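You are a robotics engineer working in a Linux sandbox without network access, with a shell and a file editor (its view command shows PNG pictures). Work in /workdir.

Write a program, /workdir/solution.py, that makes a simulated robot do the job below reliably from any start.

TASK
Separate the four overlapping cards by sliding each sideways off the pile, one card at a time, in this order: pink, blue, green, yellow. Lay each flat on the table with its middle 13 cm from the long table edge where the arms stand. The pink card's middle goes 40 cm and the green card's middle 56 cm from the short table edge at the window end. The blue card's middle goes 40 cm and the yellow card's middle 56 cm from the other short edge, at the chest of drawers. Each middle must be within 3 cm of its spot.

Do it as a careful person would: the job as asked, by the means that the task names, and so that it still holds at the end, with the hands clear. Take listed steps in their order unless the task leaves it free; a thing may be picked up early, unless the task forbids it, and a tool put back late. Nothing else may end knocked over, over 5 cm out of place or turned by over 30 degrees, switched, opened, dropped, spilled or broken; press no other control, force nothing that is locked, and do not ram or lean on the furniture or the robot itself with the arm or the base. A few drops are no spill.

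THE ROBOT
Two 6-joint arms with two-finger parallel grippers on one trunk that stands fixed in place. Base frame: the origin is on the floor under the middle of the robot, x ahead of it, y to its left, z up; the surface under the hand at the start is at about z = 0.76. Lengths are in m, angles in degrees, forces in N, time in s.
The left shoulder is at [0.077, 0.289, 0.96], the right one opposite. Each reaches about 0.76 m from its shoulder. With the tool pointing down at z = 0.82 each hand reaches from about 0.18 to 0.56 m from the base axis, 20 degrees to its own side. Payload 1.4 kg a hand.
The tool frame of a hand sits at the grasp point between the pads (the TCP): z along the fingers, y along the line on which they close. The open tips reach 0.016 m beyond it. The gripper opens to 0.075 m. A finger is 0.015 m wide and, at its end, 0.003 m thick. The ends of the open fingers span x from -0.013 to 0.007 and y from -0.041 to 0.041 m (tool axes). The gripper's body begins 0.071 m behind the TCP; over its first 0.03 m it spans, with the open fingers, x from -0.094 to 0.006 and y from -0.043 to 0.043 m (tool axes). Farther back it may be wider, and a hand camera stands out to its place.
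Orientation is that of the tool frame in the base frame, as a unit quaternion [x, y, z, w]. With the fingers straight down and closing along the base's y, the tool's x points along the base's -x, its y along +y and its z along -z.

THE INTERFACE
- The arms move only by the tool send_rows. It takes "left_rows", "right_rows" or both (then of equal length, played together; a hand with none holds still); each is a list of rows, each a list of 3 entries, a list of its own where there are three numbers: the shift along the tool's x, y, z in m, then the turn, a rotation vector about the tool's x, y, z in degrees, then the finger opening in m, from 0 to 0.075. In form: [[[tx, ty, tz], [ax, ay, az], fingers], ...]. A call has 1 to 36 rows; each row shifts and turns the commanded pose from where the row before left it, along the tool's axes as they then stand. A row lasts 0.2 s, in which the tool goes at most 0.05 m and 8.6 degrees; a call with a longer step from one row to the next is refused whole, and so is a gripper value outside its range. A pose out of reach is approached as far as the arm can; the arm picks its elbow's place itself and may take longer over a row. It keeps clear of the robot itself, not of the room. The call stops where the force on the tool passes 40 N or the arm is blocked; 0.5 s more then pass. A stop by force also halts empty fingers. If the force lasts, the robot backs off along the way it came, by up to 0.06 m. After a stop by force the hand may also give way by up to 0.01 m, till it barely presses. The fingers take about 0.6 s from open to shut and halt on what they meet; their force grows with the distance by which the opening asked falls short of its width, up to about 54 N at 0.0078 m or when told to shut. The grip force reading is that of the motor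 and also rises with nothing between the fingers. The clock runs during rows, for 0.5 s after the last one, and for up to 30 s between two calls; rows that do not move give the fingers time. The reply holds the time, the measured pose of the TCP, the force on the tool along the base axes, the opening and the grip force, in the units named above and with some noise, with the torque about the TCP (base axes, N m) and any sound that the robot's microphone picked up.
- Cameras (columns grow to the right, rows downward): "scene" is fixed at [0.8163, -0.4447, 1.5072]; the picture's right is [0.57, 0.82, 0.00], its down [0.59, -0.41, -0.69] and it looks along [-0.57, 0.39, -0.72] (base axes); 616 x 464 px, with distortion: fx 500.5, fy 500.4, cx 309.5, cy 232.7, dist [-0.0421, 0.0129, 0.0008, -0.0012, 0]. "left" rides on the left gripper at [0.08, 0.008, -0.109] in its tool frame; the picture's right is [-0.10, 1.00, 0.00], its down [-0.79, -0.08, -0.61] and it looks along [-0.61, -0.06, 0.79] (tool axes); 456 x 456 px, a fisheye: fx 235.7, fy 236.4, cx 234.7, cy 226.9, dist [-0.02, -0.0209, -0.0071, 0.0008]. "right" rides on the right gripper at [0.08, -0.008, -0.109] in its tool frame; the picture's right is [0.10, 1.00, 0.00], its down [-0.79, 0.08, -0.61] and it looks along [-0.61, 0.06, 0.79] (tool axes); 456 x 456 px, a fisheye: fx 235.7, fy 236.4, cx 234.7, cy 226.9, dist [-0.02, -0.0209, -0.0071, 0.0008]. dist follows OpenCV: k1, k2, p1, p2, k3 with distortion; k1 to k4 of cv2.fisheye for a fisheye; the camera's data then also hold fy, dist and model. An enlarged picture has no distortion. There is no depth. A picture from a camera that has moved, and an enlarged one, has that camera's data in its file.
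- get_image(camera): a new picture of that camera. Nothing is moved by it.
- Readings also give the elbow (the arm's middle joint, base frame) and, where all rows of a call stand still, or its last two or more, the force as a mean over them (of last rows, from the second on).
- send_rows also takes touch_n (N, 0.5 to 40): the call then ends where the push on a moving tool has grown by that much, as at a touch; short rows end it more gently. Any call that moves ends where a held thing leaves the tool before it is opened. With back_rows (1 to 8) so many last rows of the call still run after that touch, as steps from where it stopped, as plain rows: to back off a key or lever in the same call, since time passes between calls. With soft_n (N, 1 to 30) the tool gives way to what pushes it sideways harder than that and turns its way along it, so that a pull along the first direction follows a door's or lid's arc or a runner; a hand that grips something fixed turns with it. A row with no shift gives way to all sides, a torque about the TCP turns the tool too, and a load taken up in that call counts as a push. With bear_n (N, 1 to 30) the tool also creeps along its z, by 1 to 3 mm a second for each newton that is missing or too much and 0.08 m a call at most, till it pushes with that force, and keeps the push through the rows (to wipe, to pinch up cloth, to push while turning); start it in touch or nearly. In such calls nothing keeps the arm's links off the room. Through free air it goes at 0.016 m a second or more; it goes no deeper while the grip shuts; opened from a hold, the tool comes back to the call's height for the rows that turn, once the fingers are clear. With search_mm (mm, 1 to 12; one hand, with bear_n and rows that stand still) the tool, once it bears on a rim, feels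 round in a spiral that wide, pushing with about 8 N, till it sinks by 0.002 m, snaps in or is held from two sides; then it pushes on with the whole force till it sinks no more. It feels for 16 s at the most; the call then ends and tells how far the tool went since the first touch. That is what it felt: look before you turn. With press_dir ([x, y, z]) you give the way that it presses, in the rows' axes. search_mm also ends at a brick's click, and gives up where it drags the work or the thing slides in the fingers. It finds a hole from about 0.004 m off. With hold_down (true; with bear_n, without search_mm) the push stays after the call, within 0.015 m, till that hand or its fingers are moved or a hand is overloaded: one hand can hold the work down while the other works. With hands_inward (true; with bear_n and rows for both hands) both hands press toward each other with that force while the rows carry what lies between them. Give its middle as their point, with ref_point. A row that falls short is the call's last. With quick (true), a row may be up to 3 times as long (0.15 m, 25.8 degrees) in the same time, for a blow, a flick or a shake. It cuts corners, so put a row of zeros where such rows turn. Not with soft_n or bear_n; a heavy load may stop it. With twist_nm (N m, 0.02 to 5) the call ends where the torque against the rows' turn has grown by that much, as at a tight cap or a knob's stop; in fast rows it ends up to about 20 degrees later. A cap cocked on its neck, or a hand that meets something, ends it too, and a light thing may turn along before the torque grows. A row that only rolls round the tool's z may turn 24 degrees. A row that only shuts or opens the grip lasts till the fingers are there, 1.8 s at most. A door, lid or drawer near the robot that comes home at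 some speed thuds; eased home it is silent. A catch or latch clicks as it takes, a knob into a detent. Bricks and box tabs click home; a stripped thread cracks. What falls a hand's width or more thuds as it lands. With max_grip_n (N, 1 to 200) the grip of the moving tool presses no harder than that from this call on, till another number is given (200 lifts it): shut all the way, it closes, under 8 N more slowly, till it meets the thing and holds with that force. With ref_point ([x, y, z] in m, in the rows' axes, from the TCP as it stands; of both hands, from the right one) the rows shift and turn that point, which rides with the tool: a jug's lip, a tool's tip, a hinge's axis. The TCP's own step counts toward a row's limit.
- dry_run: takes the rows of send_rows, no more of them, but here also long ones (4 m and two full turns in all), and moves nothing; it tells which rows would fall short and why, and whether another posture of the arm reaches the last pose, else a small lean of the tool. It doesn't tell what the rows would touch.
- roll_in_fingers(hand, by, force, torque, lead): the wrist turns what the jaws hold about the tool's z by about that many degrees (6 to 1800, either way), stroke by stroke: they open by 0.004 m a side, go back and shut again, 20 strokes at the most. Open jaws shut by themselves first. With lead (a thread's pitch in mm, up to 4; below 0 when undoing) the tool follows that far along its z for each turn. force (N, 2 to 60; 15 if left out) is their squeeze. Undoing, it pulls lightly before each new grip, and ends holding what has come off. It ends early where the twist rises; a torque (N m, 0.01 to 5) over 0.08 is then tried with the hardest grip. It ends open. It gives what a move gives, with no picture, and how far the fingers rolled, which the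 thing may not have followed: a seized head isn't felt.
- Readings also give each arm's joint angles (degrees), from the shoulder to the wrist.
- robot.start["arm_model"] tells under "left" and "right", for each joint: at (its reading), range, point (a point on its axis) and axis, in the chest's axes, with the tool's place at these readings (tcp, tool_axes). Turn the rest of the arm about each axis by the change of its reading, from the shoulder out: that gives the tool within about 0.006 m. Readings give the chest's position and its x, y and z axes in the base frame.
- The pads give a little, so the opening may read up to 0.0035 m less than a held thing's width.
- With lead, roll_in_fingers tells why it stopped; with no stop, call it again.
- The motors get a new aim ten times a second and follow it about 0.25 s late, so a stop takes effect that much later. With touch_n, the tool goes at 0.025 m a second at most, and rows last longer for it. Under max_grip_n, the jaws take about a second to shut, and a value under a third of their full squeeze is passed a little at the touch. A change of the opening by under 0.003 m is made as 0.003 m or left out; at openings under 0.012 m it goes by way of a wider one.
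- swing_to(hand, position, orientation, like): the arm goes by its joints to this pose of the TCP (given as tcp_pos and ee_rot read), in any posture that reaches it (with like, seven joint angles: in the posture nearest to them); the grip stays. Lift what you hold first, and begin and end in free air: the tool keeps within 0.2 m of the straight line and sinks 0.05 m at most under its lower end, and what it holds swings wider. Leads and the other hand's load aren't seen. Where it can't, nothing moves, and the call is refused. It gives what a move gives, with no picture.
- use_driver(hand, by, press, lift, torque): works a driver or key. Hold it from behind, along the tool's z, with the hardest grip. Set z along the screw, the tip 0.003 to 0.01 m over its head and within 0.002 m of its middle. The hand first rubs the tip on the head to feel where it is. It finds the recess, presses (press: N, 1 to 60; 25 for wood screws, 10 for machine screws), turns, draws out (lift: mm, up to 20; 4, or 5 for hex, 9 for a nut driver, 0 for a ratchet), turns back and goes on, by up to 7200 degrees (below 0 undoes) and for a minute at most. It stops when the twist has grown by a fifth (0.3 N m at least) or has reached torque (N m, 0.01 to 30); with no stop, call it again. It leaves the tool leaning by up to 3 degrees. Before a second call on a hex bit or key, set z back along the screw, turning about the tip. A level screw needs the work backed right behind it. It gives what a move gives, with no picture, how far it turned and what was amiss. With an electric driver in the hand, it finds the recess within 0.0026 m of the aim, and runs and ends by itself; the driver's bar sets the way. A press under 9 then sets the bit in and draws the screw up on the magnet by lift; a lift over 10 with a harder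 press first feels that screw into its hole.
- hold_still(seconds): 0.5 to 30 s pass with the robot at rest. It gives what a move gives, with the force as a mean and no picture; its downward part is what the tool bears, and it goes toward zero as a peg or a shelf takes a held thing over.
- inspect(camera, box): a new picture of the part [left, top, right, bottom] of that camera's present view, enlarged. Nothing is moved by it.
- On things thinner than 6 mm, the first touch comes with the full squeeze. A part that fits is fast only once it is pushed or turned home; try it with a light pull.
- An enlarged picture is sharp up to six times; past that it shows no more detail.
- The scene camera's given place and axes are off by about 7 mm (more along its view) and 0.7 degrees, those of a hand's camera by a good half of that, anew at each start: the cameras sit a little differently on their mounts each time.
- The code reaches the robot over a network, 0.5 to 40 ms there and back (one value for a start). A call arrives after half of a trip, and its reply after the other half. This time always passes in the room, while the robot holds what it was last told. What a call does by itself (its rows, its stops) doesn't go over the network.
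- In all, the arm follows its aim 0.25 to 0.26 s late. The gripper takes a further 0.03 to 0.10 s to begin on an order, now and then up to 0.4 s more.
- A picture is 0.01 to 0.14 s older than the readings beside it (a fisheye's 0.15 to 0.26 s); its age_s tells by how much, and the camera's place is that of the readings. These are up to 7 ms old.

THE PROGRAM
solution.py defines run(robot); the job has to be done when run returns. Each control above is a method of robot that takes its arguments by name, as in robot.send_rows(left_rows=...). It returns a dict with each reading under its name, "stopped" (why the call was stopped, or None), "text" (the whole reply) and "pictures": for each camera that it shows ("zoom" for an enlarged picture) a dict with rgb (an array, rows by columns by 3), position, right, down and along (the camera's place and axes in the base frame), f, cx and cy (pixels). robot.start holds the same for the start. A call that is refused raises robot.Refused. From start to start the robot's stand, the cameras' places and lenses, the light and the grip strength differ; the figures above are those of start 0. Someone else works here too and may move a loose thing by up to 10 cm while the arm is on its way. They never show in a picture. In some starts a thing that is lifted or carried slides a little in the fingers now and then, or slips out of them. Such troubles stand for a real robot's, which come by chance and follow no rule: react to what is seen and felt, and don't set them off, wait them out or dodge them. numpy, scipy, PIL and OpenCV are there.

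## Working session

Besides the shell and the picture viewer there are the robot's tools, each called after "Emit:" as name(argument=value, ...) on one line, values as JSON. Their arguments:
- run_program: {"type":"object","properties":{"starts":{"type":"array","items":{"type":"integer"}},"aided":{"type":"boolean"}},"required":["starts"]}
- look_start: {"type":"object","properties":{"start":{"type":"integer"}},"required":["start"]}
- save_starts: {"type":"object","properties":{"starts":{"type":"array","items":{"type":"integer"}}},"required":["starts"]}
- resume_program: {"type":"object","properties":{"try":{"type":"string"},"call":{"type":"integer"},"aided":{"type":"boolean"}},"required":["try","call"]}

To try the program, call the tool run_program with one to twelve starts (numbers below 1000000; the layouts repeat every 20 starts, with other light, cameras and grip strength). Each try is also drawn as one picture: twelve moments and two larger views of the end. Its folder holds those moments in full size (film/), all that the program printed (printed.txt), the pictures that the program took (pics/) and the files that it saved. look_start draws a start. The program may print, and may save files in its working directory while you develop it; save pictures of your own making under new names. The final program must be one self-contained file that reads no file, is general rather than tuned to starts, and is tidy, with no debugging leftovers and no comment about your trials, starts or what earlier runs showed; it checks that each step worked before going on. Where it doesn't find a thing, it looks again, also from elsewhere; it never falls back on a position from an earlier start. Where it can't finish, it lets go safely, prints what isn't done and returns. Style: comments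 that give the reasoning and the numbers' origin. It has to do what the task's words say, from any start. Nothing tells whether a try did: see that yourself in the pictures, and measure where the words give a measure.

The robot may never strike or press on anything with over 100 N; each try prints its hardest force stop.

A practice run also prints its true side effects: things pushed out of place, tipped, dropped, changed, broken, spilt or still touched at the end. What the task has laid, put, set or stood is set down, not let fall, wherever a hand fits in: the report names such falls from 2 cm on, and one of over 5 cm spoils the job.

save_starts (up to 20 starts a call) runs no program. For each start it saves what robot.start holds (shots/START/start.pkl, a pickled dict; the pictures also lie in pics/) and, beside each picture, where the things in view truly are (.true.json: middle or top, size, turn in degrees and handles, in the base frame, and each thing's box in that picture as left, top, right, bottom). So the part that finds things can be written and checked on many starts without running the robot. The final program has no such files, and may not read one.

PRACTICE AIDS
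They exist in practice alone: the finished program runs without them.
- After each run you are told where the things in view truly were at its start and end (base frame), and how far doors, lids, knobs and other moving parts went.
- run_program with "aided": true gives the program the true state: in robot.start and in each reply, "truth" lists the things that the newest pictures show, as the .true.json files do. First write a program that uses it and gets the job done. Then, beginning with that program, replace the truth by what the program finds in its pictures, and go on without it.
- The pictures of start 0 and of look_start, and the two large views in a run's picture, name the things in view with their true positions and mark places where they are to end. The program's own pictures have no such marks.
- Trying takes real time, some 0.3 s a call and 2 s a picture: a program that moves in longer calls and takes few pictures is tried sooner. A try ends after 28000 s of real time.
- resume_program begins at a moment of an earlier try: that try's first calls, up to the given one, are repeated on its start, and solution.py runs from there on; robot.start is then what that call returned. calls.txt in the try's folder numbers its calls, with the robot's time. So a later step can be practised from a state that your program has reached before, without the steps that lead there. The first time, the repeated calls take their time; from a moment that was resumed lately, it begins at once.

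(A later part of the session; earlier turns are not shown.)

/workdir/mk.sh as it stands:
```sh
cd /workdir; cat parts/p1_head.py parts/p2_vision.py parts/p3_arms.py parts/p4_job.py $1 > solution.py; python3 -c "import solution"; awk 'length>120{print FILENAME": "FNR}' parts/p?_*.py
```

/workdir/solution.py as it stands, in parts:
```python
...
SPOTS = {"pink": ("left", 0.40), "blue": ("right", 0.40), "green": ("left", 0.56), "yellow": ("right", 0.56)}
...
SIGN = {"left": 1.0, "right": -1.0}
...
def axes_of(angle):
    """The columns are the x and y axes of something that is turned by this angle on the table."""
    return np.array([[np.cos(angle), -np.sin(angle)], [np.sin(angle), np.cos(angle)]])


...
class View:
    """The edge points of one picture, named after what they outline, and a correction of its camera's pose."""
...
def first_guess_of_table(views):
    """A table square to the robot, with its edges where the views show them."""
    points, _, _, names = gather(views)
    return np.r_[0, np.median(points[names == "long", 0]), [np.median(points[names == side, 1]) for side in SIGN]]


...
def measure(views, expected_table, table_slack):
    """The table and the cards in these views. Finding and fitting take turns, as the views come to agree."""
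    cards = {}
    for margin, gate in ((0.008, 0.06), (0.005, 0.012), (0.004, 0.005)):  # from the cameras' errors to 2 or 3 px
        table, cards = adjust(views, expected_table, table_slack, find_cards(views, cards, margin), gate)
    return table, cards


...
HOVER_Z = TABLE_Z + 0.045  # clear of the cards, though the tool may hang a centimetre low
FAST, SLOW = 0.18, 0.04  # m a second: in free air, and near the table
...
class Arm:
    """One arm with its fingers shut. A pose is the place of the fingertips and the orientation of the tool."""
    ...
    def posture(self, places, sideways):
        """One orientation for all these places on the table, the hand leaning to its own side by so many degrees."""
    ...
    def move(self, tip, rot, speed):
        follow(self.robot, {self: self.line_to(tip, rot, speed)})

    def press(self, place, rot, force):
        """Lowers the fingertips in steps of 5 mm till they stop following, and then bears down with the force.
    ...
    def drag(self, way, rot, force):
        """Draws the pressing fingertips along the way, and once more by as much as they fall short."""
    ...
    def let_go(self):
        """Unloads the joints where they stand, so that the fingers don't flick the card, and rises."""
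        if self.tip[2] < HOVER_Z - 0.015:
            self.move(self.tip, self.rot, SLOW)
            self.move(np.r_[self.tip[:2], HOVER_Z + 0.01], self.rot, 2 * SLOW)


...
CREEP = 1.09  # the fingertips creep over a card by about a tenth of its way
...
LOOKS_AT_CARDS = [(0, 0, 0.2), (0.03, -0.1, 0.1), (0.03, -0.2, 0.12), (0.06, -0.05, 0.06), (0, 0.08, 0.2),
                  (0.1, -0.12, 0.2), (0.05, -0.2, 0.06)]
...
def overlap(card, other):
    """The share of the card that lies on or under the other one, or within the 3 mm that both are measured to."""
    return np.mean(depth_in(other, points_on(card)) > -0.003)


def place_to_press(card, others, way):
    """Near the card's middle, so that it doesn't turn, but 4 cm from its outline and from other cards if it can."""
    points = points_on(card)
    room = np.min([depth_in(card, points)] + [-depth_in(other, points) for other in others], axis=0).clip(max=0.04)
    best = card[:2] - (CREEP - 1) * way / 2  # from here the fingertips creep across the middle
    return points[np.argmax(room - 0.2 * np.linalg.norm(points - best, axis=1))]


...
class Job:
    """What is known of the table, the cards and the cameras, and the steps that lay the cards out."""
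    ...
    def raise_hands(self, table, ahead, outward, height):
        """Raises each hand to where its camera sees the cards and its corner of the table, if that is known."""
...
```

Emit:
run_program(starts=[110,111,112,113,114,115,116,117,118,119])

```text
start 110: the program ran to its end; ended at 272 s after 154 calls; force stops 0; side effects: none; picture: runs/017_start110/film.png
truly, at the start (base frame, m): blank card middle [0.34, 0.13, 0.76], turned -90.0 degrees; front table strip top [0.345, 0.0, 0.76], turned -90.0 degrees; blank card middle [0.34, -0.125, 0.761], turned -90.0 degrees; blank card middle [0.36, 0.045, 0.761], turned -90.0 degrees; blank card middle [0.36, -0.04, 0.761], turned -90.0 degrees; label strip middle [0.492, -0.437, 0.76], its own corners [[0.495, -0.4, 0.761], [0.48, -0.472, 0.761], [0.489, -0.474, 0.761], [0.504, -0.402, 0.761]], 100% lying open; blending brush middle [0.625, -0.179, 0.772], turned 9.0 degrees; blending brush middle [0.628, -0.244, 0.772], turned -1.0 degrees; blending brush middle [0.637, -0.21, 0.772], turned -5.0 degrees; blending brush middle [0.626, -0.273, 0.772], turned 1.0 degrees; blending brush middle [0.629, -0.303, 0.772], turned 5.0 degrees; label strip middle [0.524, -0.452, 0.761], its own corners [[0.515, -0.418, 0.762], [0.524, -0.487, 0.762], [0.533, -0.486, 0.762], [0.524, -0.417, 0.762]], 100% lying open; blending brush middle [0.622, -0.329, 0.772], turned 4.0 degrees; label strip middle [0.552, -0.441, 0.761], its own corners [[0.553, -0.406, 0.762], [0.542, -0.475, 0.763], [0.551, -0.476, 0.763], [0.562, -0.407, 0.762]], 100% lying open; blending brush middle [0.666, 0.276, 0.772], turned -11.0 degrees; blending brush middle [0.679, -0.02, 0.781], turned 2.0 degrees
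truly, at the end (base frame, m): blank card middle [0.346, 0.384, 0.76], turned -91.0 degrees; front table strip top [0.345, 0.0, 0.76], turned -90.0 degrees; blank card middle [0.349, -0.386, 0.76], turned -94.0 degrees; blank card middle [0.346, 0.224, 0.76], turned -88.0 degrees; blank card middle [0.344, -0.226, 0.76], turned -93.0 degrees; label strip middle [0.492, -0.437, 0.76], its own corners [[0.495, -0.4, 0.761], [0.48, -0.472, 0.761], [0.489, -0.474, 0.761], [0.504, -0.402, 0.761]], 100% lying open; label strip middle [0.524, -0.452, 0.761], its own corners [[0.515, -0.418, 0.762], [0.524, -0.487, 0.762], [0.533, -0.486, 0.762], [0.524, -0.417, 0.762]], 100% lying open; label strip middle [0.552, -0.441, 0.761], its own corners [[0.553, -0.406, 0.762], [0.542, -0.475, 0.763], [0.551, -0.476, 0.763], [0.562, -0.407, 0.762]], 100% lying open; loose clip tongue middle [0.53, -0.598, 0.771], turned to -0.0 degrees (shut 0.0, open 28.0); adhesive clip middle [0.531, -0.598, 0.765], turned -10.0 degrees; loose clip tongue middle [0.557, -0.567, 0.771], turned to -0.0 degrees (shut 0.0, open 28.0); label strip middle [0.58, -0.463, 0.76], its own corners [[0.566, -0.428, 0.761], [0.585, -0.501, 0.761], [0.593, -0.498, 0.761], [0.575, -0.426, 0.761]], 100% lying open; adhesive clip middle [0.557, -0.568, 0.765], turned -78.0 degrees; clip tray middle [0.545, -0.6, 0.768], turned -90.0 degrees; label strip middle [0.612, -0.456, 0.761], its own corners [[0.591, -0.425, 0.761], [0.625, -0.492, 0.761], [0.633, -0.487, 0.761], [0.599, -0.421, 0.761]], 100% lying open; blank card middle [0.6, 0.515, 0.76], turned -86.0 degrees
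truly, parts that move: loose clip tongue turns from 0 (shut) to 28 (open) degrees: -0 at the start, -0 to -0 on the way, -0 at the end; loose clip tongue turns from 0 (shut) to 28 (open) degrees: -0 at the start, -0 to -0 on the way, -0 at the end; sixth lower clip tongue turns from 0 (shut) to 28 (open) degrees: -0 at the start, -0 to -0 on the way, -0 at the end; loose clip tongue turns from 0 (shut) to 28 (open) degrees: -0 at the start, -0 to -0 on the way, -0 at the end
Done: the pink card is 0.5 cm from its spot.
Done: the blue card is 1.1 cm from its spot.
Done: the green card is 0.5 cm from its spot.
Done: the yellow card is 0.9 cm from its spot.

start 111: the program ran to its end; ended at 327 s after 180 calls; force stops 0; side effects: none; picture: runs/017_start111/film.png
truly, at the start (base frame, m): blank card middle [0.44, 0.13, 0.76], turned -90.0 degrees; front table strip top [0.445, 0.0, 0.76], turned -90.0 degrees; blank card middle [0.44, -0.125, 0.761], turned -90.0 degrees; blank card middle [0.46, 0.045, 0.761], turned -90.0 degrees; blank card middle [0.46, -0.04, 0.761], turned -90.0 degrees
truly, at the end (base frame, m): blank card middle [0.446, 0.379, 0.76], turned -88.0 degrees; front table strip top [0.445, 0.0, 0.76], turned -90.0 degrees; blank card middle [0.446, -0.375, 0.76], turned -94.0 degrees; blank card middle [0.436, 0.218, 0.76], turned -87.0 degrees; blank card middle [0.445, -0.224, 0.76], turned -94.0 degrees; label strip middle [0.592, -0.437, 0.76], its own corners [[0.595, -0.4, 0.761], [0.58, -0.472, 0.761], [0.589, -0.474, 0.761], [0.604, -0.402, 0.761]], 100% lying open; label strip middle [0.624, -0.452, 0.761], its own corners [[0.615, -0.418, 0.762], [0.624, -0.487, 0.762], [0.633, -0.486, 0.762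], [0.624, -0.417, 0.762]], 100% lying open; label strip middle [0.652, -0.441, 0.761], its own corners [[0.653, -0.406, 0.762], [0.642, -0.475, 0.763], [0.651, -0.476, 0.763], [0.662, -0.407, 0.762]], 100% lying open; adhesive clip middle [0.631, -0.598, 0.765], turned -10.0 degrees; label strip middle [0.68, -0.463, 0.76], its own corners [[0.667, -0.428, 0.761], [0.685, -0.5, 0.761], [0.693, -0.498, 0.761], [0.675, -0.426, 0.761]], 100% lying open; adhesive clip middle [0.657, -0.568, 0.765], turned -78.0 degrees; clip tray middle [0.645, -0.6, 0.768], turned -90.0 degrees; label strip middle [0.712, -0.456, 0.761], its own corners [[0.691, -0.425, 0.761], [0.725, -0.491, 0.761], [0.733, -0.487, 0.761], [0.699, -0.421, 0.761]], 100% lying open; adhesive clip middle [0.656, -0.63, 0.765], turned -110.0 degrees; blank card middle [0.7, 0.515, 0.76], turned -86.0 degrees; blending brush middle [0.722, -0.329, 0.772], turned 4.0 degrees
truly, parts that move: loose clip tongue turns from 0 (shut) to 28 (open) degrees: -0 at the start, -0 to -0 on the way, -0 at the end; loose clip tongue turns from 0 (shut) to 28 (open) degrees: -0 at the start, -0 to -0 on the way, -0 at the end; loose clip tongue turns from 0 (shut) to 28 (open) degrees: -0 at the start, -0 to -0 on the way, -0 at the end; loose clip tongue turns from 0 (shut) to 28 (open) degrees: -0 at the start, -0 to -0 on the way, -0 at the end; loose clip tongue turns from 0 (shut) to 28 (open) degrees: -0 at the start, -0 to -0 on the way, -0 at the end
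Done: the pink card is 0.0 cm from its spot.
Done: the blue card is 0.1 cm from its spot.
Done: the green card is 0.9 cm from its spot.
Done: the yellow card is 0.6 cm from its spot.

start 112: the program ran to its end; ended at 281 s after 152 calls; force stops 0; side effects: none; picture: runs/017_start112/film.png
truly, at the start (base frame, m): blank card middle [0.49, 0.13, 0.76], turned -90.0 degrees; front table strip top [0.495, 0.0, 0.76], turned -90.0 degrees; blank card middle [0.49, -0.125, 0.761], turned -90.0 degrees; blank card middle [0.51, 0.045, 0.761], turned -90.0 degrees; blank card middle [0.51, -0.04, 0.761], turned -90.0 degrees
truly, at the end (base frame, m): blank card middle [0.496, 0.377, 0.76], turned -86.0 degrees; front table strip top [0.495, 0.0, 0.76], turned -90.0 degrees; blank card middle [0.498, -0.385, 0.76], turned -90.0 degrees; blank card middle [0.495, 0.221, 0.76], turned -91.0 degrees; blank card middle [0.497, -0.224, 0.76], turned -91.0 degrees; label strip middle [0.642, -0.437, 0.76], its own corners [[0.645, -0.4, 0.761], [0.63, -0.472, 0.761], [0.639, -0.474, 0.761], [0.654, -0.402, 0.761]], 100% lying open; label strip middle [0.674, -0.452, 0.761], its own corners [[0.665, -0.418, 0.762], [0.674, -0.487, 0.762], [0.683, -0.486, 0.762], [0.674, -0.417, 0.762]], 100% lying open; label strip middle [0.702, -0.441, 0.761], its own corners [[0.703, -0.406, 0.762], [0.692, -0.475, 0.763], [0.701, -0.476, 0.763], [0.712, -0.407, 0.762]], 100% lying open; loose clip tongue middle [0.68, -0.598, 0.771], turned to -0.0 degrees (shut 0.0, open 28.0); adhesive clip middle [0.681, -0.598, 0.765], turned -10.0 degrees; loose clip tongue middle [0.707, -0.567, 0.771], turned to -0.0 degrees (shut 0.0, open 28.0); label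 strip middle [0.73, -0.463, 0.76], its own corners [[0.717, -0.428, 0.761], [0.735, -0.5, 0.761], [0.743, -0.498, 0.761], [0.725, -0.426, 0.761]], 100% lying open; adhesive clip middle [0.707, -0.568, 0.765], turned -78.0 degrees; clip tray middle [0.695, -0.6, 0.768], turned -90.0 degrees; blank card middle [0.75, 0.515, 0.76], turned -86.0 degrees; label strip middle [0.762, -0.456, 0.761], its own corners [[0.741, -0.425, 0.761], [0.775, -0.491, 0.761], [0.783, -0.487, 0.761], [0.749, -0.421, 0.761]], 100% lying open
truly, parts that move: loose clip tongue turns from 0 (shut) to 28 (open) degrees: -0 at the start, -0 to -0 on the way, -0 at the end; loose clip tongue turns from 0 (shut) to 28 (open) degrees: -0 at the start, -0 to -0 on the way, -0 at the end; loose clip tongue turns from 0 (shut) to 28 (open) degrees: -0 at the start, -0 to -0 on the way, -0 at the end; loose clip tongue turns from 0 (shut) to 28 (open) degrees: -0 at the start, -0 to -0 on the way, -0 at the end
Done: the pink card is 0.3 cm from its spot.
Done: the blue card is 0.7 cm from its spot.
Done: the green card is 0.1 cm from its spot.
Done: the yellow card is 0.5 cm from its spot.

start 113: the program ran to its end; ended at 306 s after 170 calls; force stops 0; side effects: none; picture: runs/017_start113/film.png
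truly, at the start (base frame, m): blank card middle [0.49, 0.18, 0.76], turned -90.0 degrees; front table strip top [0.495, 0.05, 0.76], turned -90.0 degrees; blank card middle [0.49, -0.075, 0.761], turned -90.0 degrees; blank card middle [0.51, 0.095, 0.761], turned -90.0 degrees; blank card middle [0.51, 0.01, 0.761], turned -90.0 degrees
truly, at the end (base frame, m): blank card middle [0.492, 0.422, 0.76], turned -90.0 degrees; front table strip top [0.495, 0.05, 0.76], turned -90.0 degrees; blank card middle [0.495, -0.324, 0.76], turned -91.0 degrees; blank card middle [0.49, 0.265, 0.76], turned -85.0 degrees; blank card middle [0.502, -0.176, 0.76], turned -92.0 degrees; label strip middle [0.642, -0.387, 0.76], its own corners [[0.645, -0.351, 0.761], [0.63, -0.422, 0.761], [0.639, -0.424, 0.761], [0.654, -0.352, 0.761]], 100% lying open; label strip middle [0.674, -0.402, 0.761], its own corners [[0.665, -0.368, 0.762], [0.674, -0.437, 0.762], [0.683, -0.436, 0.762], [0.674, -0.367, 0.762]], 100% lying open; label strip middle [0.702, -0.391, 0.761], its own corners [[0.703, -0.356, 0.762], [0.692, -0.425, 0.763], [0.701, -0.426, 0.763], [0.712, -0.357, 0.762]], 100% lying open; loose clip tongue middle [0.68, -0.548, 0.771], turned to -0.0 degrees (shut 0.0, open 28.0); adhesive clip middle [0.681, -0.548, 0.765], turned -10.0 degrees; loose clip tongue middle [0.707, -0.517, 0.771], turned to -0.0 degrees (shut 0.0, open 28.0); label strip middle [0.73, -0.413, 0.76], its own corners [[0.716, -0.378, 0.761], [0.735, -0.451, 0.761], [0.743, -0.448, 0.761], [0.725, -0.376, 0.761]], 100% lying open; adhesive clip middle [0.707, -0.518, 0.765], turned -78.0 degrees; clip tray middle [0.695, -0.55, 0.768], turned -90.0 degrees; adhesive clip middle [0.712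, -0.551, 0.765], turned 5.0 degrees; label strip middle [0.762, -0.406, 0.761], its own corners [[0.741, -0.375, 0.761], [0.775, -0.442, 0.761], [0.783, -0.437, 0.761], [0.749, -0.371, 0.761]], 100% lying open
truly, parts that move: loose clip tongue turns from 0 (shut) to 28 (open) degrees: -0 at the start, -0 to -0 on the way, -0 at the end; loose clip tongue turns from 0 (shut) to 28 (open) degrees: -0 at the start, -0 to -0 on the way, -0 at the end; loose clip tongue turns from 0 (shut) to 28 (open) degrees: -0 at the start, -0 to -0 on the way, -0 at the end; loose clip tongue turns from 0 (shut) to 28 (open) degrees: -0 at the start, -0 to -0 on the way, -0 at the end
Done: the pink card is 0.7 cm from its spot.
Done: the blue card is 0.3 cm from its spot.
Done: the green card is 0.7 cm from its spot.
Done: the yellow card is 1.0 cm from its spot.

start 114: the program ran to its end; ended at 271 s after 151 calls; force stops 0; side effects: none; picture: runs/017_start114/film.png
truly, at the start (base frame, m): blank card middle [0.39, 0.18, 0.76], turned -90.0 degrees; front table strip top [0.395, 0.05, 0.76], turned -90.0 degrees; blank card middle [0.39, -0.075, 0.761], turned -90.0 degrees; blank card middle [0.41, 0.095, 0.761], turned -90.0 degrees; blank card middle [0.41, 0.01, 0.761], turned -90.0 degrees; label strip middle [0.542, -0.387, 0.76], its own corners [[0.545, -0.35, 0.761], [0.53, -0.422, 0.761], [0.539, -0.424, 0.761], [0.554, -0.352, 0.761]], 100% lying open; blending brush middle [0.675, -0.129, 0.772], turned 9.0 degrees; blending brush middle [0.678, -0.194, 0.772], turned -1.0 degrees; blending brush middle [0.687, -0.16, 0.772], turned -5.0 degrees; blending brush middle [0.676, -0.223, 0.772], turned 1.0 degrees; label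 strip middle [0.574, -0.402, 0.761], its own corners [[0.565, -0.368, 0.762], [0.574, -0.437, 0.762], [0.583, -0.436, 0.762], [0.574, -0.367, 0.762]], 100% lying open; blending brush middle [0.679, -0.253, 0.772], turned 5.0 degrees; blending brush middle [0.672, -0.279, 0.772], turned 4.0 degrees; label strip middle [0.602, -0.391, 0.761], its own corners [[0.603, -0.356, 0.762], [0.592, -0.425, 0.763], [0.601, -0.426, 0.763], [0.612, -0.357, 0.762]], 100% lying open; blending brush middle [0.722, -0.005, 0.781], turned -1.0 degrees; blending brush middle [0.694, -0.303, 0.772], turned 7.0 degrees
truly, at the end (base frame, m): blank card middle [0.395, 0.425, 0.76], turned -90.0 degrees; front table strip top [0.395, 0.05, 0.76], turned -90.0 degrees; blank card middle [0.399, -0.332, 0.76], turned -95.0 degrees; blank card middle [0.394, 0.268, 0.76], turned -84.0 degrees; blank card middle [0.394, -0.175, 0.76], turned -93.0 degrees; label strip middle [0.542, -0.387, 0.76], its own corners [[0.545, -0.35, 0.761], [0.53, -0.422, 0.761], [0.539, -0.424, 0.761], [0.554, -0.352, 0.761]], 100% lying open; label strip middle [0.574, -0.402, 0.761], its own corners [[0.565, -0.368, 0.762], [0.574, -0.437, 0.762], [0.583, -0.436, 0.762], [0.574, -0.367, 0.762]], 100% lying open; label strip middle [0.602, -0.391, 0.761], its own corners [[0.603, -0.356, 0.762], [0.592, -0.425, 0.763], [0.601, -0.426, 0.763], [0.612, -0.357, 0.762]], 100% lying open; adhesive clip middle [0.581, -0.548, 0.765], turned -10.0 degrees; label strip middle [0.63, -0.413, 0.76], its own corners [[0.616, -0.378, 0.761], [0.635, -0.451, 0.761], [0.643, -0.448, 0.761], [0.625, -0.376, 0.761]], 100% lying open; clip tray middle [0.595, -0.55, 0.768], turned -90.0 degrees; blank card middle [0.65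, 0.565, 0.76], turned -86.0 degrees; label strip middle [0.662, -0.406, 0.761], its own corners [[0.641, -0.375, 0.761], [0.675, -0.442, 0.761], [0.683, -0.437, 0.761], [0.649, -0.371, 0.761]], 100% lying open; blending brush middle [0.672, -0.279, 0.772], turned 4.0 degrees; label strip middle [0.708, -0.436, 0.761], its own corners [[0.713, -0.403, 0.763], [0.695, -0.466, 0.763], [0.703, -0.469, 0.763], [0.721, -0.406, 0.763]], 100% lying open; blending brush middle [0.679, -0.253, 0.772], turned 5.0 degrees
truly, parts that move: loose clip tongue turns from 0 (shut) to 28 (open) degrees: -0 at the start, -0 to -0 on the way, -0 at the end; sixth lower clip tongue turns from 0 (shut) to 28 (open) degrees: -0 at the start, -0 to -0 on the way, -0 at the end; loose clip tongue turns from 0 (shut) to 28 (open) degrees: -0 at the start, -0 to -0 on the way, -0 at the end; loose clip tongue turns from 0 (shut) to 28 (open) degrees: -0 at the start, -0 to -0 on the way, -0 at the end; loose clip tongue turns from 0 (shut) to 28 (open) degrees: -0 at the start, -0 to -0 on the way, -0 at the end
Done: the pink card is 0.4 cm from its spot.
Done: the blue card is 0.6 cm from its spot.
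Done: the green card is 0.2 cm from its spot.
Done: the yellow card is 0.7 cm from its spot.

start 115: the program ran to its end; ended at 269 s after 140 calls; force stops 0; side effects: none; picture: runs/017_start115/film.png
truly, at the start (base frame, m): blank card middle [0.49, 0.08, 0.76], turned -90.0 degrees; front table strip top [0.495, -0.05, 0.76], turned -90.0 degrees; blank card middle [0.49, -0.175, 0.761], turned -90.0 degrees; blank card middle [0.51, -0.005, 0.761], turned -90.0 degrees; blank card middle [0.51, -0.09, 0.761], turned -90.0 degrees; label strip middle [0.642, -0.487, 0.76], its own corners [[0.645, -0.451, 0.761], [0.63, -0.522, 0.761], [0.639, -0.524, 0.761], [0.654, -0.452, 0.761]], 100% lying open
truly, at the end (base frame, m): blank card middle [0.491, 0.337, 0.76], turned -90.0 degrees; front table strip top [0.495, -0.05, 0.76], turned -90.0 degrees; blank card middle [0.494, -0.422, 0.76], turned -94.0 degrees; blank card middle [0.493, 0.172, 0.76], turned -85.0 degrees; blank card middle [0.487, -0.269, 0.76], turned -92.0 degrees; label strip middle [0.642, -0.487, 0.76], its own corners [[0.645, -0.451, 0.761], [0.63, -0.522, 0.761], [0.639, -0.524, 0.761], [0.654, -0.452, 0.761]], 100% lying open; label strip middle [0.674, -0.502, 0.761], its own corners [[0.665, -0.468, 0.762], [0.674, -0.537, 0.762], [0.683, -0.536, 0.762], [0.674, -0.467, 0.762]], 100% lying open; label strip middle [0.702, -0.491, 0.761], its own corners [[0.703, -0.456, 0.762], [0.692, -0.525, 0.763], [0.701, -0.526, 0.763], [0.712, -0.457, 0.762]], 100% lying open; adhesive clip middle [0.681, -0.648, 0.765], turned -10.0 degrees; blank card middle [0.75, 0.465, 0.76], turned -86.0 degrees; label strip middle [0.73, -0.513, 0.76], its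 own corners [[0.716, -0.478, 0.761], [0.735, -0.551, 0.761], [0.743, -0.548, 0.761], [0.725, -0.476, 0.761]], 100% lying open; clip tray middle [0.695, -0.65, 0.768], turned -90.0 degrees; blank card middle [0.74, 0.615, 0.76], turned -97.0 degrees
truly, parts that move: fourth lower clip tongue turns from 0 (shut) to 28 (open) degrees: -0 at the start, -0 to -0 on the way, -0 at the end; fifth lower clip tongue turns from 0 (shut) to 28 (open) degrees: -0 at the start, -0 to -0 on the way, -0 at the end; third lower clip tongue turns from 0 (shut) to 28 (open) degrees: -0 at the start, -0 to -0 on the way, -0 at the end; sixth lower clip tongue turns from 0 (shut) to 28 (open) degrees: -0 at the start, -0 to -0 on the way, -0 at the end; second lower clip tongue turns from 0 (shut) to 28 (open) degrees: -0 at the start, -0 to -0 on the way, -0 at the end; first lower clip tongue turns from 0 (shut) to 28 (open) degrees: -0 at the start, -0 to -0 on the way, -0 at the end; loose clip tongue turns from 0 (shut) to 28 (open) degrees: -0 at the start, -0 to -0 on the way, -0 at the end; loose clip tongue turns from 0 (shut) to 28 (open) degrees: -0 at the start, -0 to -0 on the way, -0 at the end
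Done: the pink card is 0.7 cm from its spot.
Done: the blue card is 0.7 cm from its spot.
Done: the green card is 0.2 cm from its spot.
Done: the yellow card is 0.8 cm from its spot.

start 116: the program ran to its end; ended at 297 s after 148 calls; force stops 0; side effects: none; picture: runs/017_start116/film.png
truly, at the start (base frame, m): blank card middle [0.49, 0.18, 0.76], turned -90.0 degrees; front table strip top [0.495, 0.05, 0.76], turned -90.0 degrees; blank card middle [0.49, -0.075, 0.761], turned -90.0 degrees; blank card middle [0.51, 0.095, 0.761], turned -90.0 degrees; blank card middle [0.51, 0.01, 0.761], turned -90.0 degrees
truly, at the end (base frame, m): blank card middle [0.494, 0.425, 0.76], turned -88.0 degrees; front table strip top [0.495, 0.05, 0.76], turned -90.0 degrees; blank card middle [0.497, -0.333, 0.76], turned -95.0 degrees; blank card middle [0.493, 0.269, 0.76], turned -84.0 degrees; blank card middle [0.499, -0.174, 0.76], turned -94.0 degrees; label strip middle [0.642, -0.387, 0.76], its own corners [[0.645, -0.35, 0.761], [0.63, -0.422, 0.761], [0.639, -0.424, 0.761], [0.654, -0.352, 0.761]], 100% lying open; label strip middle [0.674, -0.402, 0.761], its own corners [[0.665, -0.368, 0.762], [0.674, -0.437, 0.762], [0.683, -0.436, 0.762], [0.674, -0.367, 0.762]], 100% lying open; label strip middle [0.702, -0.391, 0.761], its own corners [[0.703, -0.356, 0.762], [0.692, -0.425, 0.763], [0.701, -0.426, 0.763], [0.712, -0.357, 0.762]], 100% lying open; adhesive clip middle [0.681, -0.548, 0.765], turned -10.0 degrees; label strip middle [0.73, -0.413, 0.76], its own corners [[0.717, -0.378, 0.761], [0.735, -0.45, 0.761], [0.743, -0.448, 0.761], [0.725, -0.376, 0.761]], 100% lying open; clip tray middle [0.695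, -0.55, 0.768], turned -90.0 degrees; label strip middle [0.762, -0.406, 0.761], its own corners [[0.741, -0.375, 0.761], [0.775, -0.441, 0.761], [0.783, -0.437, 0.761], [0.749, -0.371, 0.761]], 100% lying open; blank card middle [0.75, 0.565, 0.76], turned -86.0 degrees; blending brush middle [0.772, -0.279, 0.772], turned 4.0 degrees; label strip middle [0.808, -0.436, 0.761], its own corners [[0.813, -0.403, 0.763], [0.795, -0.466, 0.763], [0.803, -0.469, 0.763], [0.821, -0.406, 0.763]], 100% lying open; blending brush middle [0.779, -0.253, 0.772], turned 5.0 degrees
truly, parts that move: loose clip tongue turns from 0 (shut) to 28 (open) degrees: -0 at the start, -0 to -0 on the way, -0 at the end; loose clip tongue turns from 0 (shut) to 28 (open) degrees: -0 at the start, -0 to -0 on the way, -0 at the end; loose clip tongue turns from 0 (shut) to 28 (open) degrees: -0 at the start, -0 to -0 on the way, -0 at the end; loose clip tongue turns from 0 (shut) to 28 (open) degrees: -0 at the start, -0 to -0 on the way, -0 at the end
Done: the pink card is 0.4 cm from its spot.
Done: the blue card is 0.6 cm from its spot.
Done: the green card is 0.3 cm from its spot.
Done: the yellow card is 0.7 cm from its spot.

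start 117: the program ran to its end; ended at 300 s after 169 calls; force stops 0; side effects: none; picture: runs/017_start117/film.png
truly, at the start (base frame, m): blank card middle [0.39, 0.18, 0.76], turned -90.0 degrees; front table strip top [0.395, 0.05, 0.76], turned -90.0 degrees; blank card middle [0.39, -0.075, 0.761], turned -90.0 degrees; blank card middle [0.41, 0.095, 0.761], turned -90.0 degrees; blank card middle [0.41, 0.01, 0.761], turned -90.0 degrees; label strip middle [0.542, -0.387, 0.76], its own corners [[0.545, -0.35, 0.761], [0.53, -0.422, 0.761], [0.539, -0.424, 0.761], [0.554, -0.352, 0.761]], 100% lying open; blending brush middle [0.675, -0.129, 0.772], turned 9.0 degrees; blending brush middle [0.678, -0.194, 0.772], turned -1.0 degrees; label strip middle [0.574, -0.402, 0.761], its own corners [[0.565, -0.368, 0.762], [0.574, -0.437, 0.762], [0.583, -0.436, 0.762], [0.574, -0.367, 0.762]], 100% lying open; blending brush middle [0.687, -0.16, 0.772], turned -5.0 degrees; blending brush middle [0.676, -0.223, 0.772], turned 1.0 degrees; label strip middle [0.602, -0.391, 0.761], its own corners [[0.603, -0.356, 0.762], [0.592, -0.425, 0.763], [0.601, -0.426, 0.763], [0.612, -0.357, 0.762]], 100% lying open; blending brush middle [0.679, -0.253, 0.772], turned 5.0 degrees; blending brush middle [0.672, -0.279, 0.772], turned 4.0 degrees
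truly, at the end (base frame, m): blank card middle [0.392, 0.434, 0.76], turned -90.0 degrees; front table strip top [0.395, 0.05, 0.76], turned -90.0 degrees; blank card middle [0.394, -0.327, 0.76], turned -94.0 degrees; blank card middle [0.388, 0.271, 0.76], turned -83.0 degrees; blank card middle [0.392, -0.168, 0.76], turned -93.0 degrees; label strip middle [0.542, -0.387, 0.76], its own corners [[0.545, -0.35, 0.761], [0.53, -0.422, 0.761], [0.539, -0.424, 0.761], [0.554, -0.352, 0.761]], 100% lying open; label strip middle [0.574, -0.402, 0.761], its own corners [[0.565, -0.368, 0.762], [0.574, -0.437, 0.762], [0.583, -0.436, 0.762], [0.574, -0.367, 0.762]], 100% lying open; label strip middle [0.602, -0.391, 0.761], its own corners [[0.603, -0.356, 0.762], [0.592, -0.425, 0.763], [0.601, -0.426, 0.763], [0.612, -0.357, 0.762]], 100% lying open; adhesive clip middle [0.581, -0.548, 0.765], turned -10.0 degrees; label strip middle [0.63, -0.413, 0.76], its own corners [[0.616, -0.378, 0.761], [0.635, -0.451, 0.761], [0.643, -0.448, 0.761], [0.625, -0.376, 0.761]], 100% lying open; adhesive clip middle [0.607, -0.518, 0.765], turned -78.0 degrees; clip tray middle [0.595, -0.55, 0.768], turned -90.0 degrees; adhesive clip middle [0.612, -0.551, 0.765], turned 5.0 degrees; label strip middle [0.662, -0.406, 0.761], its own corners [[0.641, -0.375, 0.761], [0.675, -0.442, 0.761], [0.683, -0.437, 0.761], [0.649, -0.371, 0.761]], 100% lying open; blank card middle [0.65, 0.565, 0.76], turned -86.0 degrees; adhesive clip middle [0.606, -0.58, 0.765], turned -110.0 degrees
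truly, parts that move: fourth lower clip tongue turns from 0 (shut) to 28 (open) degrees: -0 at the start, -0 to -0 on the way, -0 at the end; third lower clip tongue turns from 0 (shut) to 28 (open) degrees: -0 at the start, -0 to -0 on the way, -0 at the end; fifth lower clip tongue turns from 0 (shut) to 28 (open) degrees: -0 at the start, -0 to -0 on the way, -0 at the end; sixth lower clip tongue turns from 0 (shut) to 28 (open) degrees: -0 at the start, -0 to -0 on the way, -0 at the end; second lower clip tongue turns from 0 (shut) to 28 (open) degrees: -0 at the start, -0 to -0 on the way, -0 at the end; first lower clip tongue turns from 0 (shut) to 28 (open) degrees: -0 at the start, -0 to -0 on the way, -0 at the end; loose clip tongue turns from 0 (shut) to 28 (open) degrees: -0 at the start, -0 to -0 on the way, -0 at the end; loose clip tongue turns from 0 (shut) to 28 (open) degrees: -0 at the start, -0 to -0 on the way, -0 at the end
Done: the pink card is 0.6 cm from its spot.
Done: the blue card is 0.2 cm from its spot.
Done: the green card is 0.8 cm from its spot.
Done: the yellow card is 0.3 cm from its spot.

start 118: the program ran to its end; ended at 277 s after 151 calls; force stops 0; side effects: none; picture: runs/017_start118/film.png
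truly, at the start (base frame, m): blank card middle [0.49, 0.08, 0.76], turned -90.0 degrees; front table strip top [0.495, -0.05, 0.76], turned -90.0 degrees; blank card middle [0.49, -0.175, 0.761], turned -90.0 degrees; blank card middle [0.51, -0.005, 0.761], turned -90.0 degrees; blank card middle [0.51, -0.09, 0.761], turned -90.0 degrees
truly, at the end (base frame, m): blank card middle [0.495, 0.331, 0.76], turned -90.0 degrees; front table strip top [0.495, -0.05, 0.76], turned -90.0 degrees; blank card middle [0.497, -0.429, 0.76], turned -95.0 degrees; blank card middle [0.498, 0.174, 0.76], turned -87.0 degrees; blank card middle [0.496, -0.271, 0.76], turned -93.0 degrees; label strip middle [0.642, -0.487, 0.76], its own corners [[0.645, -0.451, 0.761], [0.63, -0.522, 0.761], [0.639, -0.524, 0.761], [0.654, -0.452, 0.761]], 100% lying open; label strip middle [0.674, -0.502, 0.761], its own corners [[0.665, -0.468, 0.762], [0.674, -0.537, 0.762], [0.683, -0.536, 0.762], [0.674, -0.467, 0.762]], 100% lying open; label strip middle [0.702, -0.491, 0.761], its own corners [[0.703, -0.456, 0.762], [0.692, -0.525, 0.763], [0.701, -0.526, 0.763], [0.712, -0.457, 0.762]], 100% lying open; blank card middle [0.75, 0.465, 0.76], turned -86.0 degrees; label strip middle [0.73, -0.513, 0.76], its own corners [[0.716, -0.478, 0.761], [0.735, -0.551, 0.761], [0.743, -0.548, 0.761], [0.725, -0.476, 0.761]], 100% lying open; clip tray middle [0.695, -0.65, 0.768], turned -90.0 degrees; label strip middle [0.762, -0.506, 0.761], its own corners [[0.741, -0.475, 0.761], [0.775, -0.542, 0.761], [0.783, -0.537, 0.761], [0.749, -0.471, 0.761]], 100% lying open; blank card middle [0.74, 0.615, 0.76], turned -97.0 degrees
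truly, parts that move: fourth lower clip tongue turns from 0 (shut) to 28 (open) degrees: -0 at the start, -0 to -0 on the way, -0 at the end; third lower clip tongue turns from 0 (shut) to 28 (open) degrees: -0 at the start, -0 to -0 on the way, -0 at the end; fifth lower clip tongue turns from 0 (shut) to 28 (open) degrees: -0 at the start, -0 to -0 on the way, -0 at the end; sixth lower clip tongue turns from 0 (shut) to 28 (open) degrees: -0 at the start, -0 to -0 on the way, -0 at the end; loose clip tongue turns from 0 (shut) to 28 (open) degrees: -0 at the start, -0 to -0 on the way, -0 at the end; loose clip tongue turns from 0 (shut) to 28 (open) degrees: -0 at the start, -0 to -0 on the way, -0 at the end; loose clip tongue turns from 0 (shut) to 28 (open) degrees: -0 at the start, -0 to -0 on the way, -0 at the end; loose clip tongue turns from 0 (shut) to 28 (open) degrees: -0 at the start, -0 to -0 on the way, -0 at the end
Done: the pink card is 0.3 cm from its spot.
Done: the blue card is 0.2 cm from its spot.
Done: the green card is 0.6 cm from its spot.
Done: the yellow card is 0.3 cm from its spot.

start 119: the program ran to its end; ended at 279 s after 146 calls; force stops 0; side effects: none; picture: runs/017_start119/film.png
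truly, at the start (base frame, m): blank card middle [0.49, 0.08, 0.76], turned -90.0 degrees; front table strip top [0.495, -0.05, 0.76], turned -90.0 degrees; blank card middle [0.49, -0.175, 0.761], turned -90.0 degrees; blank card middle [0.51, -0.005, 0.761], turned -90.0 degrees; blank card middle [0.51, -0.09, 0.761], turned -90.0 degrees
truly, at the end (base frame, m): blank card middle [0.491, 0.327, 0.76], turned -88.0 degrees; front table strip top [0.495, -0.05, 0.76], turned -90.0 degrees; blank card middle [0.499, -0.43, 0.76], turned -94.0 degrees; blank card middle [0.496, 0.166, 0.76], turned -84.0 degrees; blank card middle [0.497, -0.271, 0.76], turned -92.0 degrees; label strip middle [0.642, -0.487, 0.76], its own corners [[0.645, -0.451, 0.761], [0.63, -0.522, 0.761], [0.639, -0.524, 0.761], [0.654, -0.452, 0.761]], 100% lying open; label strip middle [0.674, -0.502, 0.761], its own corners [[0.665, -0.468, 0.762], [0.674, -0.537, 0.762], [0.683, -0.536, 0.762], [0.674, -0.467, 0.762]], 100% lying open; blank card middle [0.75, 0.465, 0.76], turned -86.0 degrees; label strip middle [0.73, -0.513, 0.76], its own corners [[0.716, -0.478, 0.761], [0.735, -0.551, 0.761], [0.743, -0.548, 0.761], [0.725, -0.476, 0.761]], 100% lying open; clip tray middle [0.695, -0.65, 0.768], turned -90.0 degrees; label strip middle [0.762, -0.506, 0.761], its own corners [[0.741, -0.475, 0.761], [0.775, -0.542, 0.761], [0.783, -0.537, 0.761], [0.749, -0.471, 0.761]], 100% lying open; blank card middle [0.74, 0.615, 0.76], turned -97.0 degrees
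truly, parts that move: fourth lower clip tongue turns from 0 (shut) to 28 (open) degrees: -0 at the start, -0 to -0 on the way, -0 at the end; third lower clip tongue turns from 0 (shut) to 28 (open) degrees: -0 at the start, -0 to -0 on the way, -0 at the end; fifth lower clip tongue turns from 0 (shut) to 28 (open) degrees: -0 at the start, -0 to -0 on the way, -0 at the end; sixth lower clip tongue turns from 0 (shut) to 28 (open) degrees: -0 at the start, -0 to -0 on the way, -0 at the end; second lower clip tongue turns from 0 (shut) to 28 (open) degrees: -0 at the start, -0 to -0 on the way, -0 at the end; first lower clip tongue turns from 0 (shut) to 28 (open) degrees: -0 at the start, -0 to -0 on the way, -0 at the end; loose clip tongue turns from 0 (shut) to 28 (open) degrees: -0 at the start, -0 to -0 on the way, -0 at the end; loose clip tongue turns from 0 (shut) to 28 (open) degrees: -0 at the start, -0 to -0 on the way, -0 at the end
Done: the pink card is 0.6 cm from its spot.
Done: the blue card is 0.5 cm from its spot.
Done: the green card is 0.4 cm from its spot.
Done: the yellow card is 0.4 cm from its spot.
```

```bash
cd /workdir && cat runs/016_start109/pics/003_left.json; echo; cat runs/016_start109/pics/002_scene.json; echo; head -30 runs/016_start109/calls.txt | cut -c1-160
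```

```text
{"position": [0.1646, 0.4594, 1.0803], "right": [0.0956, 0.9953, 0.0125], "down": [0.7469, -0.08, 0.6601], "along": [0.6581, -0.0537, -0.751], "f": 235.7, "cx": 234.7, "cy": 226.9, "fy": 236.4, "dist": [-0.02, -0.0209, -0.0071, 0.0008], "model": "fisheye", "age_s": 0.19}
{"position": [0.7738, -0.2785, 1.5962], "right": [0.5282, 0.8491, 0.0], "down": [0.6545, -0.4072, -0.637], "along": [-0.5409, 0.3365, -0.7708], "f": 459.4, "cx": 309.5, "cy": 232.7, "fy": 459.4, "dist": [-0.0421, 0.0129, 0.0008, -0.0012, 0], "model": "radial", "age_s": 0.061}
1 3.4 s send_rows
2 3.4 s get_image
3 3.4 s get_image
4 3.4 s get_image
5 12.2 s send_rows
6 12.2 s get_image
7 12.2 s get_image
8 12.2 s get_image
9 19.1 s send_rows
10 19.1 s get_image
11 19.1 s get_image
12 19.1 s get_image
13 26.5 s send_rows
14 26.5 s get_image
15 26.6 s get_image
16 26.6 s get_image
17 32.9 s send_rows
18 34.5 s send_rows
19 35.6 s send_rows
20 36.7 s send_rows
21 38.0 s send_rows
22 39.6 s send_rows
23 41.1 s send_rows
24 42.2 s send_rows
25 43.4 s send_rows
26 44.5 s send_rows
27 45.8 s send_rows
28 48.8 s send_rows
29 50.3 s send_rows
30 52.0 s send_rows
```

```bash
cd /workdir && cat > replay.py <<'E'
"""Card movements between the looks of unaided runs, from their saved pictures."""
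import sys, glob, json, os, numpy as np
from PIL import Image
from multiprocessing import Pool
import solution as S
def pic(f):
    d = json.load(open(f[:-4] + ".json")); d["rgb"] = np.array(Image.open(f).convert("RGB")); return d
def one(run):
    fs = sorted(f for f in glob.glob(run + "/pics/*.png") if not os.path.basename(f).startswith("000"))
    groups = []
    for f in fs:
        n, cam = os.path.basename(f)[:-4].split("_")
        if cam == "scene": groups.append({"n": int(n), "p": {}})
        groups[-1]["p"][cam] = f
    table, corr, last, out, worst = None, {c: np.zeros(6) for c in ("scene", "left", "right")}, None, [], 0
    k = 0
    for g in groups:
        if len(g["p"]) < 3: continue
        p = {c: pic(f) for c, f in g["p"].items()}
        if min(p[s]["position"][2] for s in S.SIGN) < 1.0:
            if min(p[s]["position"][2] for s in S.SIGN) > 0.96: out.append("LOWLOOK")
            continue
        v = {c: S.View(c, p[c], corr[c], table) for c in p}
        if table is None:
            if all(s in v[s].names for s in S.SIGN):
                k += 1
                if k == 2:
                    table, _ = S.measure(v.values(), S.first_guess_of_table(v.values()), 0.2); corr = {c: v[c].correction for c in v}
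            else: out.append("noedge")
            continue
        tb, cards = S.measure(v.values(), table, S.KNOWN_TABLE_SLACK)
        if len(cards) < 4: out.append("MISS"); continue
        if last:
            d = {n: cards[n][:2] - last[n][:2] for n in cards}
            m = max(d, key=lambda n: np.linalg.norm(d[n]))
            o = max(np.linalg.norm(d[n]) for n in d if n != m); worst = max(worst, o)
            out.append("%s%d" % (m[0], 1000 * np.linalg.norm(d[m])) + ("(%d)" % (1000 * o) if o > 0.006 else ""))
        last = cards
    return "%s %s | others %d" % (os.path.basename(run), " ".join(out), 1000 * worst)
if __name__ == "__main__":
    with Pool(4) as P:
        for line in P.imap(one, sorted(r for a in sys.argv[1:] for r in glob.glob(a))): print(line, flush=True)
E
nproc; OMP_NUM_THREADS=1 OPENBLAS_NUM_THREADS=1 python3 replay.py 'runs/016*' 'runs/017*'
```

```text
2
016_start100 p43 p205 b50 b209 g46 g130 y186 | others 1
016_start101 p46 p186 p14 b47 b212 g46 g122 y185 | others 1
016_start102 p41 p211 b44 b201 g47 g131 y181 | others 1
016_start103 p40 p210 b49 b216 b11 g46 g126 y185 | others 1
016_start104 p45 p204 b49 b217 b14 g50 g125 y187 | others 2
016_start105 p48 p196 b50 b214 g47 g122 y182 | others 2
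016_start106 p48 p210 b47 b210 g51 g129 y183 | others 2
016_start107 p43 p201 b46(7) b200 g43 g137 y173 y9 | others 7
016_start108 p43 p200 b51 b211 g44 g130 y188 | others 2
016_start109 p30 p201 p16 b46 b216 b9 g45 g124 y182 | others 2
017_start110 p48 p203 b49 b212 g48 g132 y187 | others 0
017_start111 p45 p192 p12 b50 b214 b12 g48 g126 y185 | others 2
017_start112 p27 p220 b46 b215 g43 g132 y188 | others 2
017_start113 p38 p203 b50 b214 b14 g46 g123 y187 | others 1
017_start114 p38 p205 b47 b212 g42 g130 y188 | others 1
017_start115 p45 p212 b50(7) b198 g48 g135 y177 | others 7
017_start116 p47 p197 b48 b211 g48 g125 y187 | others 3
017_start117 p15 p48 p189 b45 b208 g32 g146 y179 | others 1
017_start118 p47 p203 b51 b203 g48 g131 y181 | others 1
017_start119 p27 p217 b46 b209 g38 g135 y182 | others 3
```

```bash
cd /workdir && cp solution.py good_v1.py && cat > parts/dev3.py <<'E'


# ---- development only: displace a card behind the program's back
_run = run
def run(robot):
    import builtins
    out = open("dev.txt", "w"); log = lambda *a: (builtins.print(*a, file=out), out.flush())
    mm = lambda v: " ".join("%d" % round(1000 * x) for x in np.ravel(v))
    rng = np.random.default_rng(int(robot.start["pictures"]["scene"]["rgb"].sum()))
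    st = dict(reply=robot.start, prev=None, looks=0)
    strip = [t for t in robot.start["truth"] if t["name"] == "front table strip"][0]["top"]
    edge, mid = strip[0] - 0.13, strip[1]
    def truth():
        c = [t for t in st["reply"]["truth"] if t["name"] == "blank card" and t["centre"][0] < edge + 0.33]
        if len(c) == 4:
            st["prev"] = {n: np.array([*t["centre"][:2], np.radians(t["yaw"] + 90), t["centre"][2]]) for n, t in zip(SPOTS, c)}
        return st["prev"]
    class R:
        start, Refused = robot.start, robot.Refused
        def send_rows(self, **k):
            st["reply"] = r = robot.send_rows(**k); return r
        def get_image(self, camera):
            st["reply"] = r = robot.get_image(camera=camera); return r
    _look, _drag = Job.look, Arm.drag
    when = {int(rng.choice([0, 0, 0, 1, 2, 2])), int(rng.integers(4, 9))}
    def look2(self):
        _look(self); tr = truth()
        log("look", "|".join(n[0] + " " + mm(self.cards[n][:2] - tr[n][:2]) for n in SPOTS))
        if st["looks"] in when:
            todo = [n for n in SPOTS if np.linalg.norm(self.ways[n]) > 0.02] or ["yellow"]
            name = todo[0] if rng.random() < 0.6 else str(rng.choice(list(SPOTS)))
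            card, others = self.cards[name], [self.cards[o] for o in SPOTS if o != name]
            for _ in range(200):
                way = rng.uniform(0.04, 0.1) * axes_of(rng.uniform(0, 6.283))[:, 0]
                new = card + np.r_[way, 0]
                if 0.055 < new[0] - edge < 0.215 and all(overlap(new, o) <= overlap(card, o) * 3 for o in others): break
            arm = self.arms[SPOTS[name][0]]; place = place_to_press(card, others, way)
            rot = arm.posture([place, place + way], 5)
            builtins.print("DISPLACE at", st["looks"], name, mm(way)); log("DISPLACE", name, mm(way))
            arm.move(np.r_[place, HOVER_Z], rot, FAST); arm.press(place, rot, 7); arm.drag(CREEP * way, rot, 7); arm.let_go()
            self.raise_hands(self.table, *LOOKS_AT_CARDS[0])
        st["looks"] += 1
    def drag2(self, way, rot, force):
        a = truth(); _drag(self, way, rot, force); b = truth()
        log("  drag", mm(way / CREEP), "F %.1f" % force, "cards", "|".join(n[0] + " " + mm((b[n] - a[n])[:2]) + " %d°" % np.degrees(b[n][2]) for n in SPOTS if np.abs(b[n] - a[n])[:2].max() > 0.003))
    Job.look, Arm.drag = look2, drag2
    try:
        _run(R())
    finally:
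        Job.look, Arm.drag = _look, _drag
    tr = truth()
    builtins.print("TRUE ERR", "|".join(n[0] + " " + mm(tr[n][:2] - (edge + 0.13, mid + SIGN[s] * (0.78 - d))) for n, (s, d) in SPOTS.items()))
E
sh mk.sh parts/dev3.py
```

```text
(no output)
```

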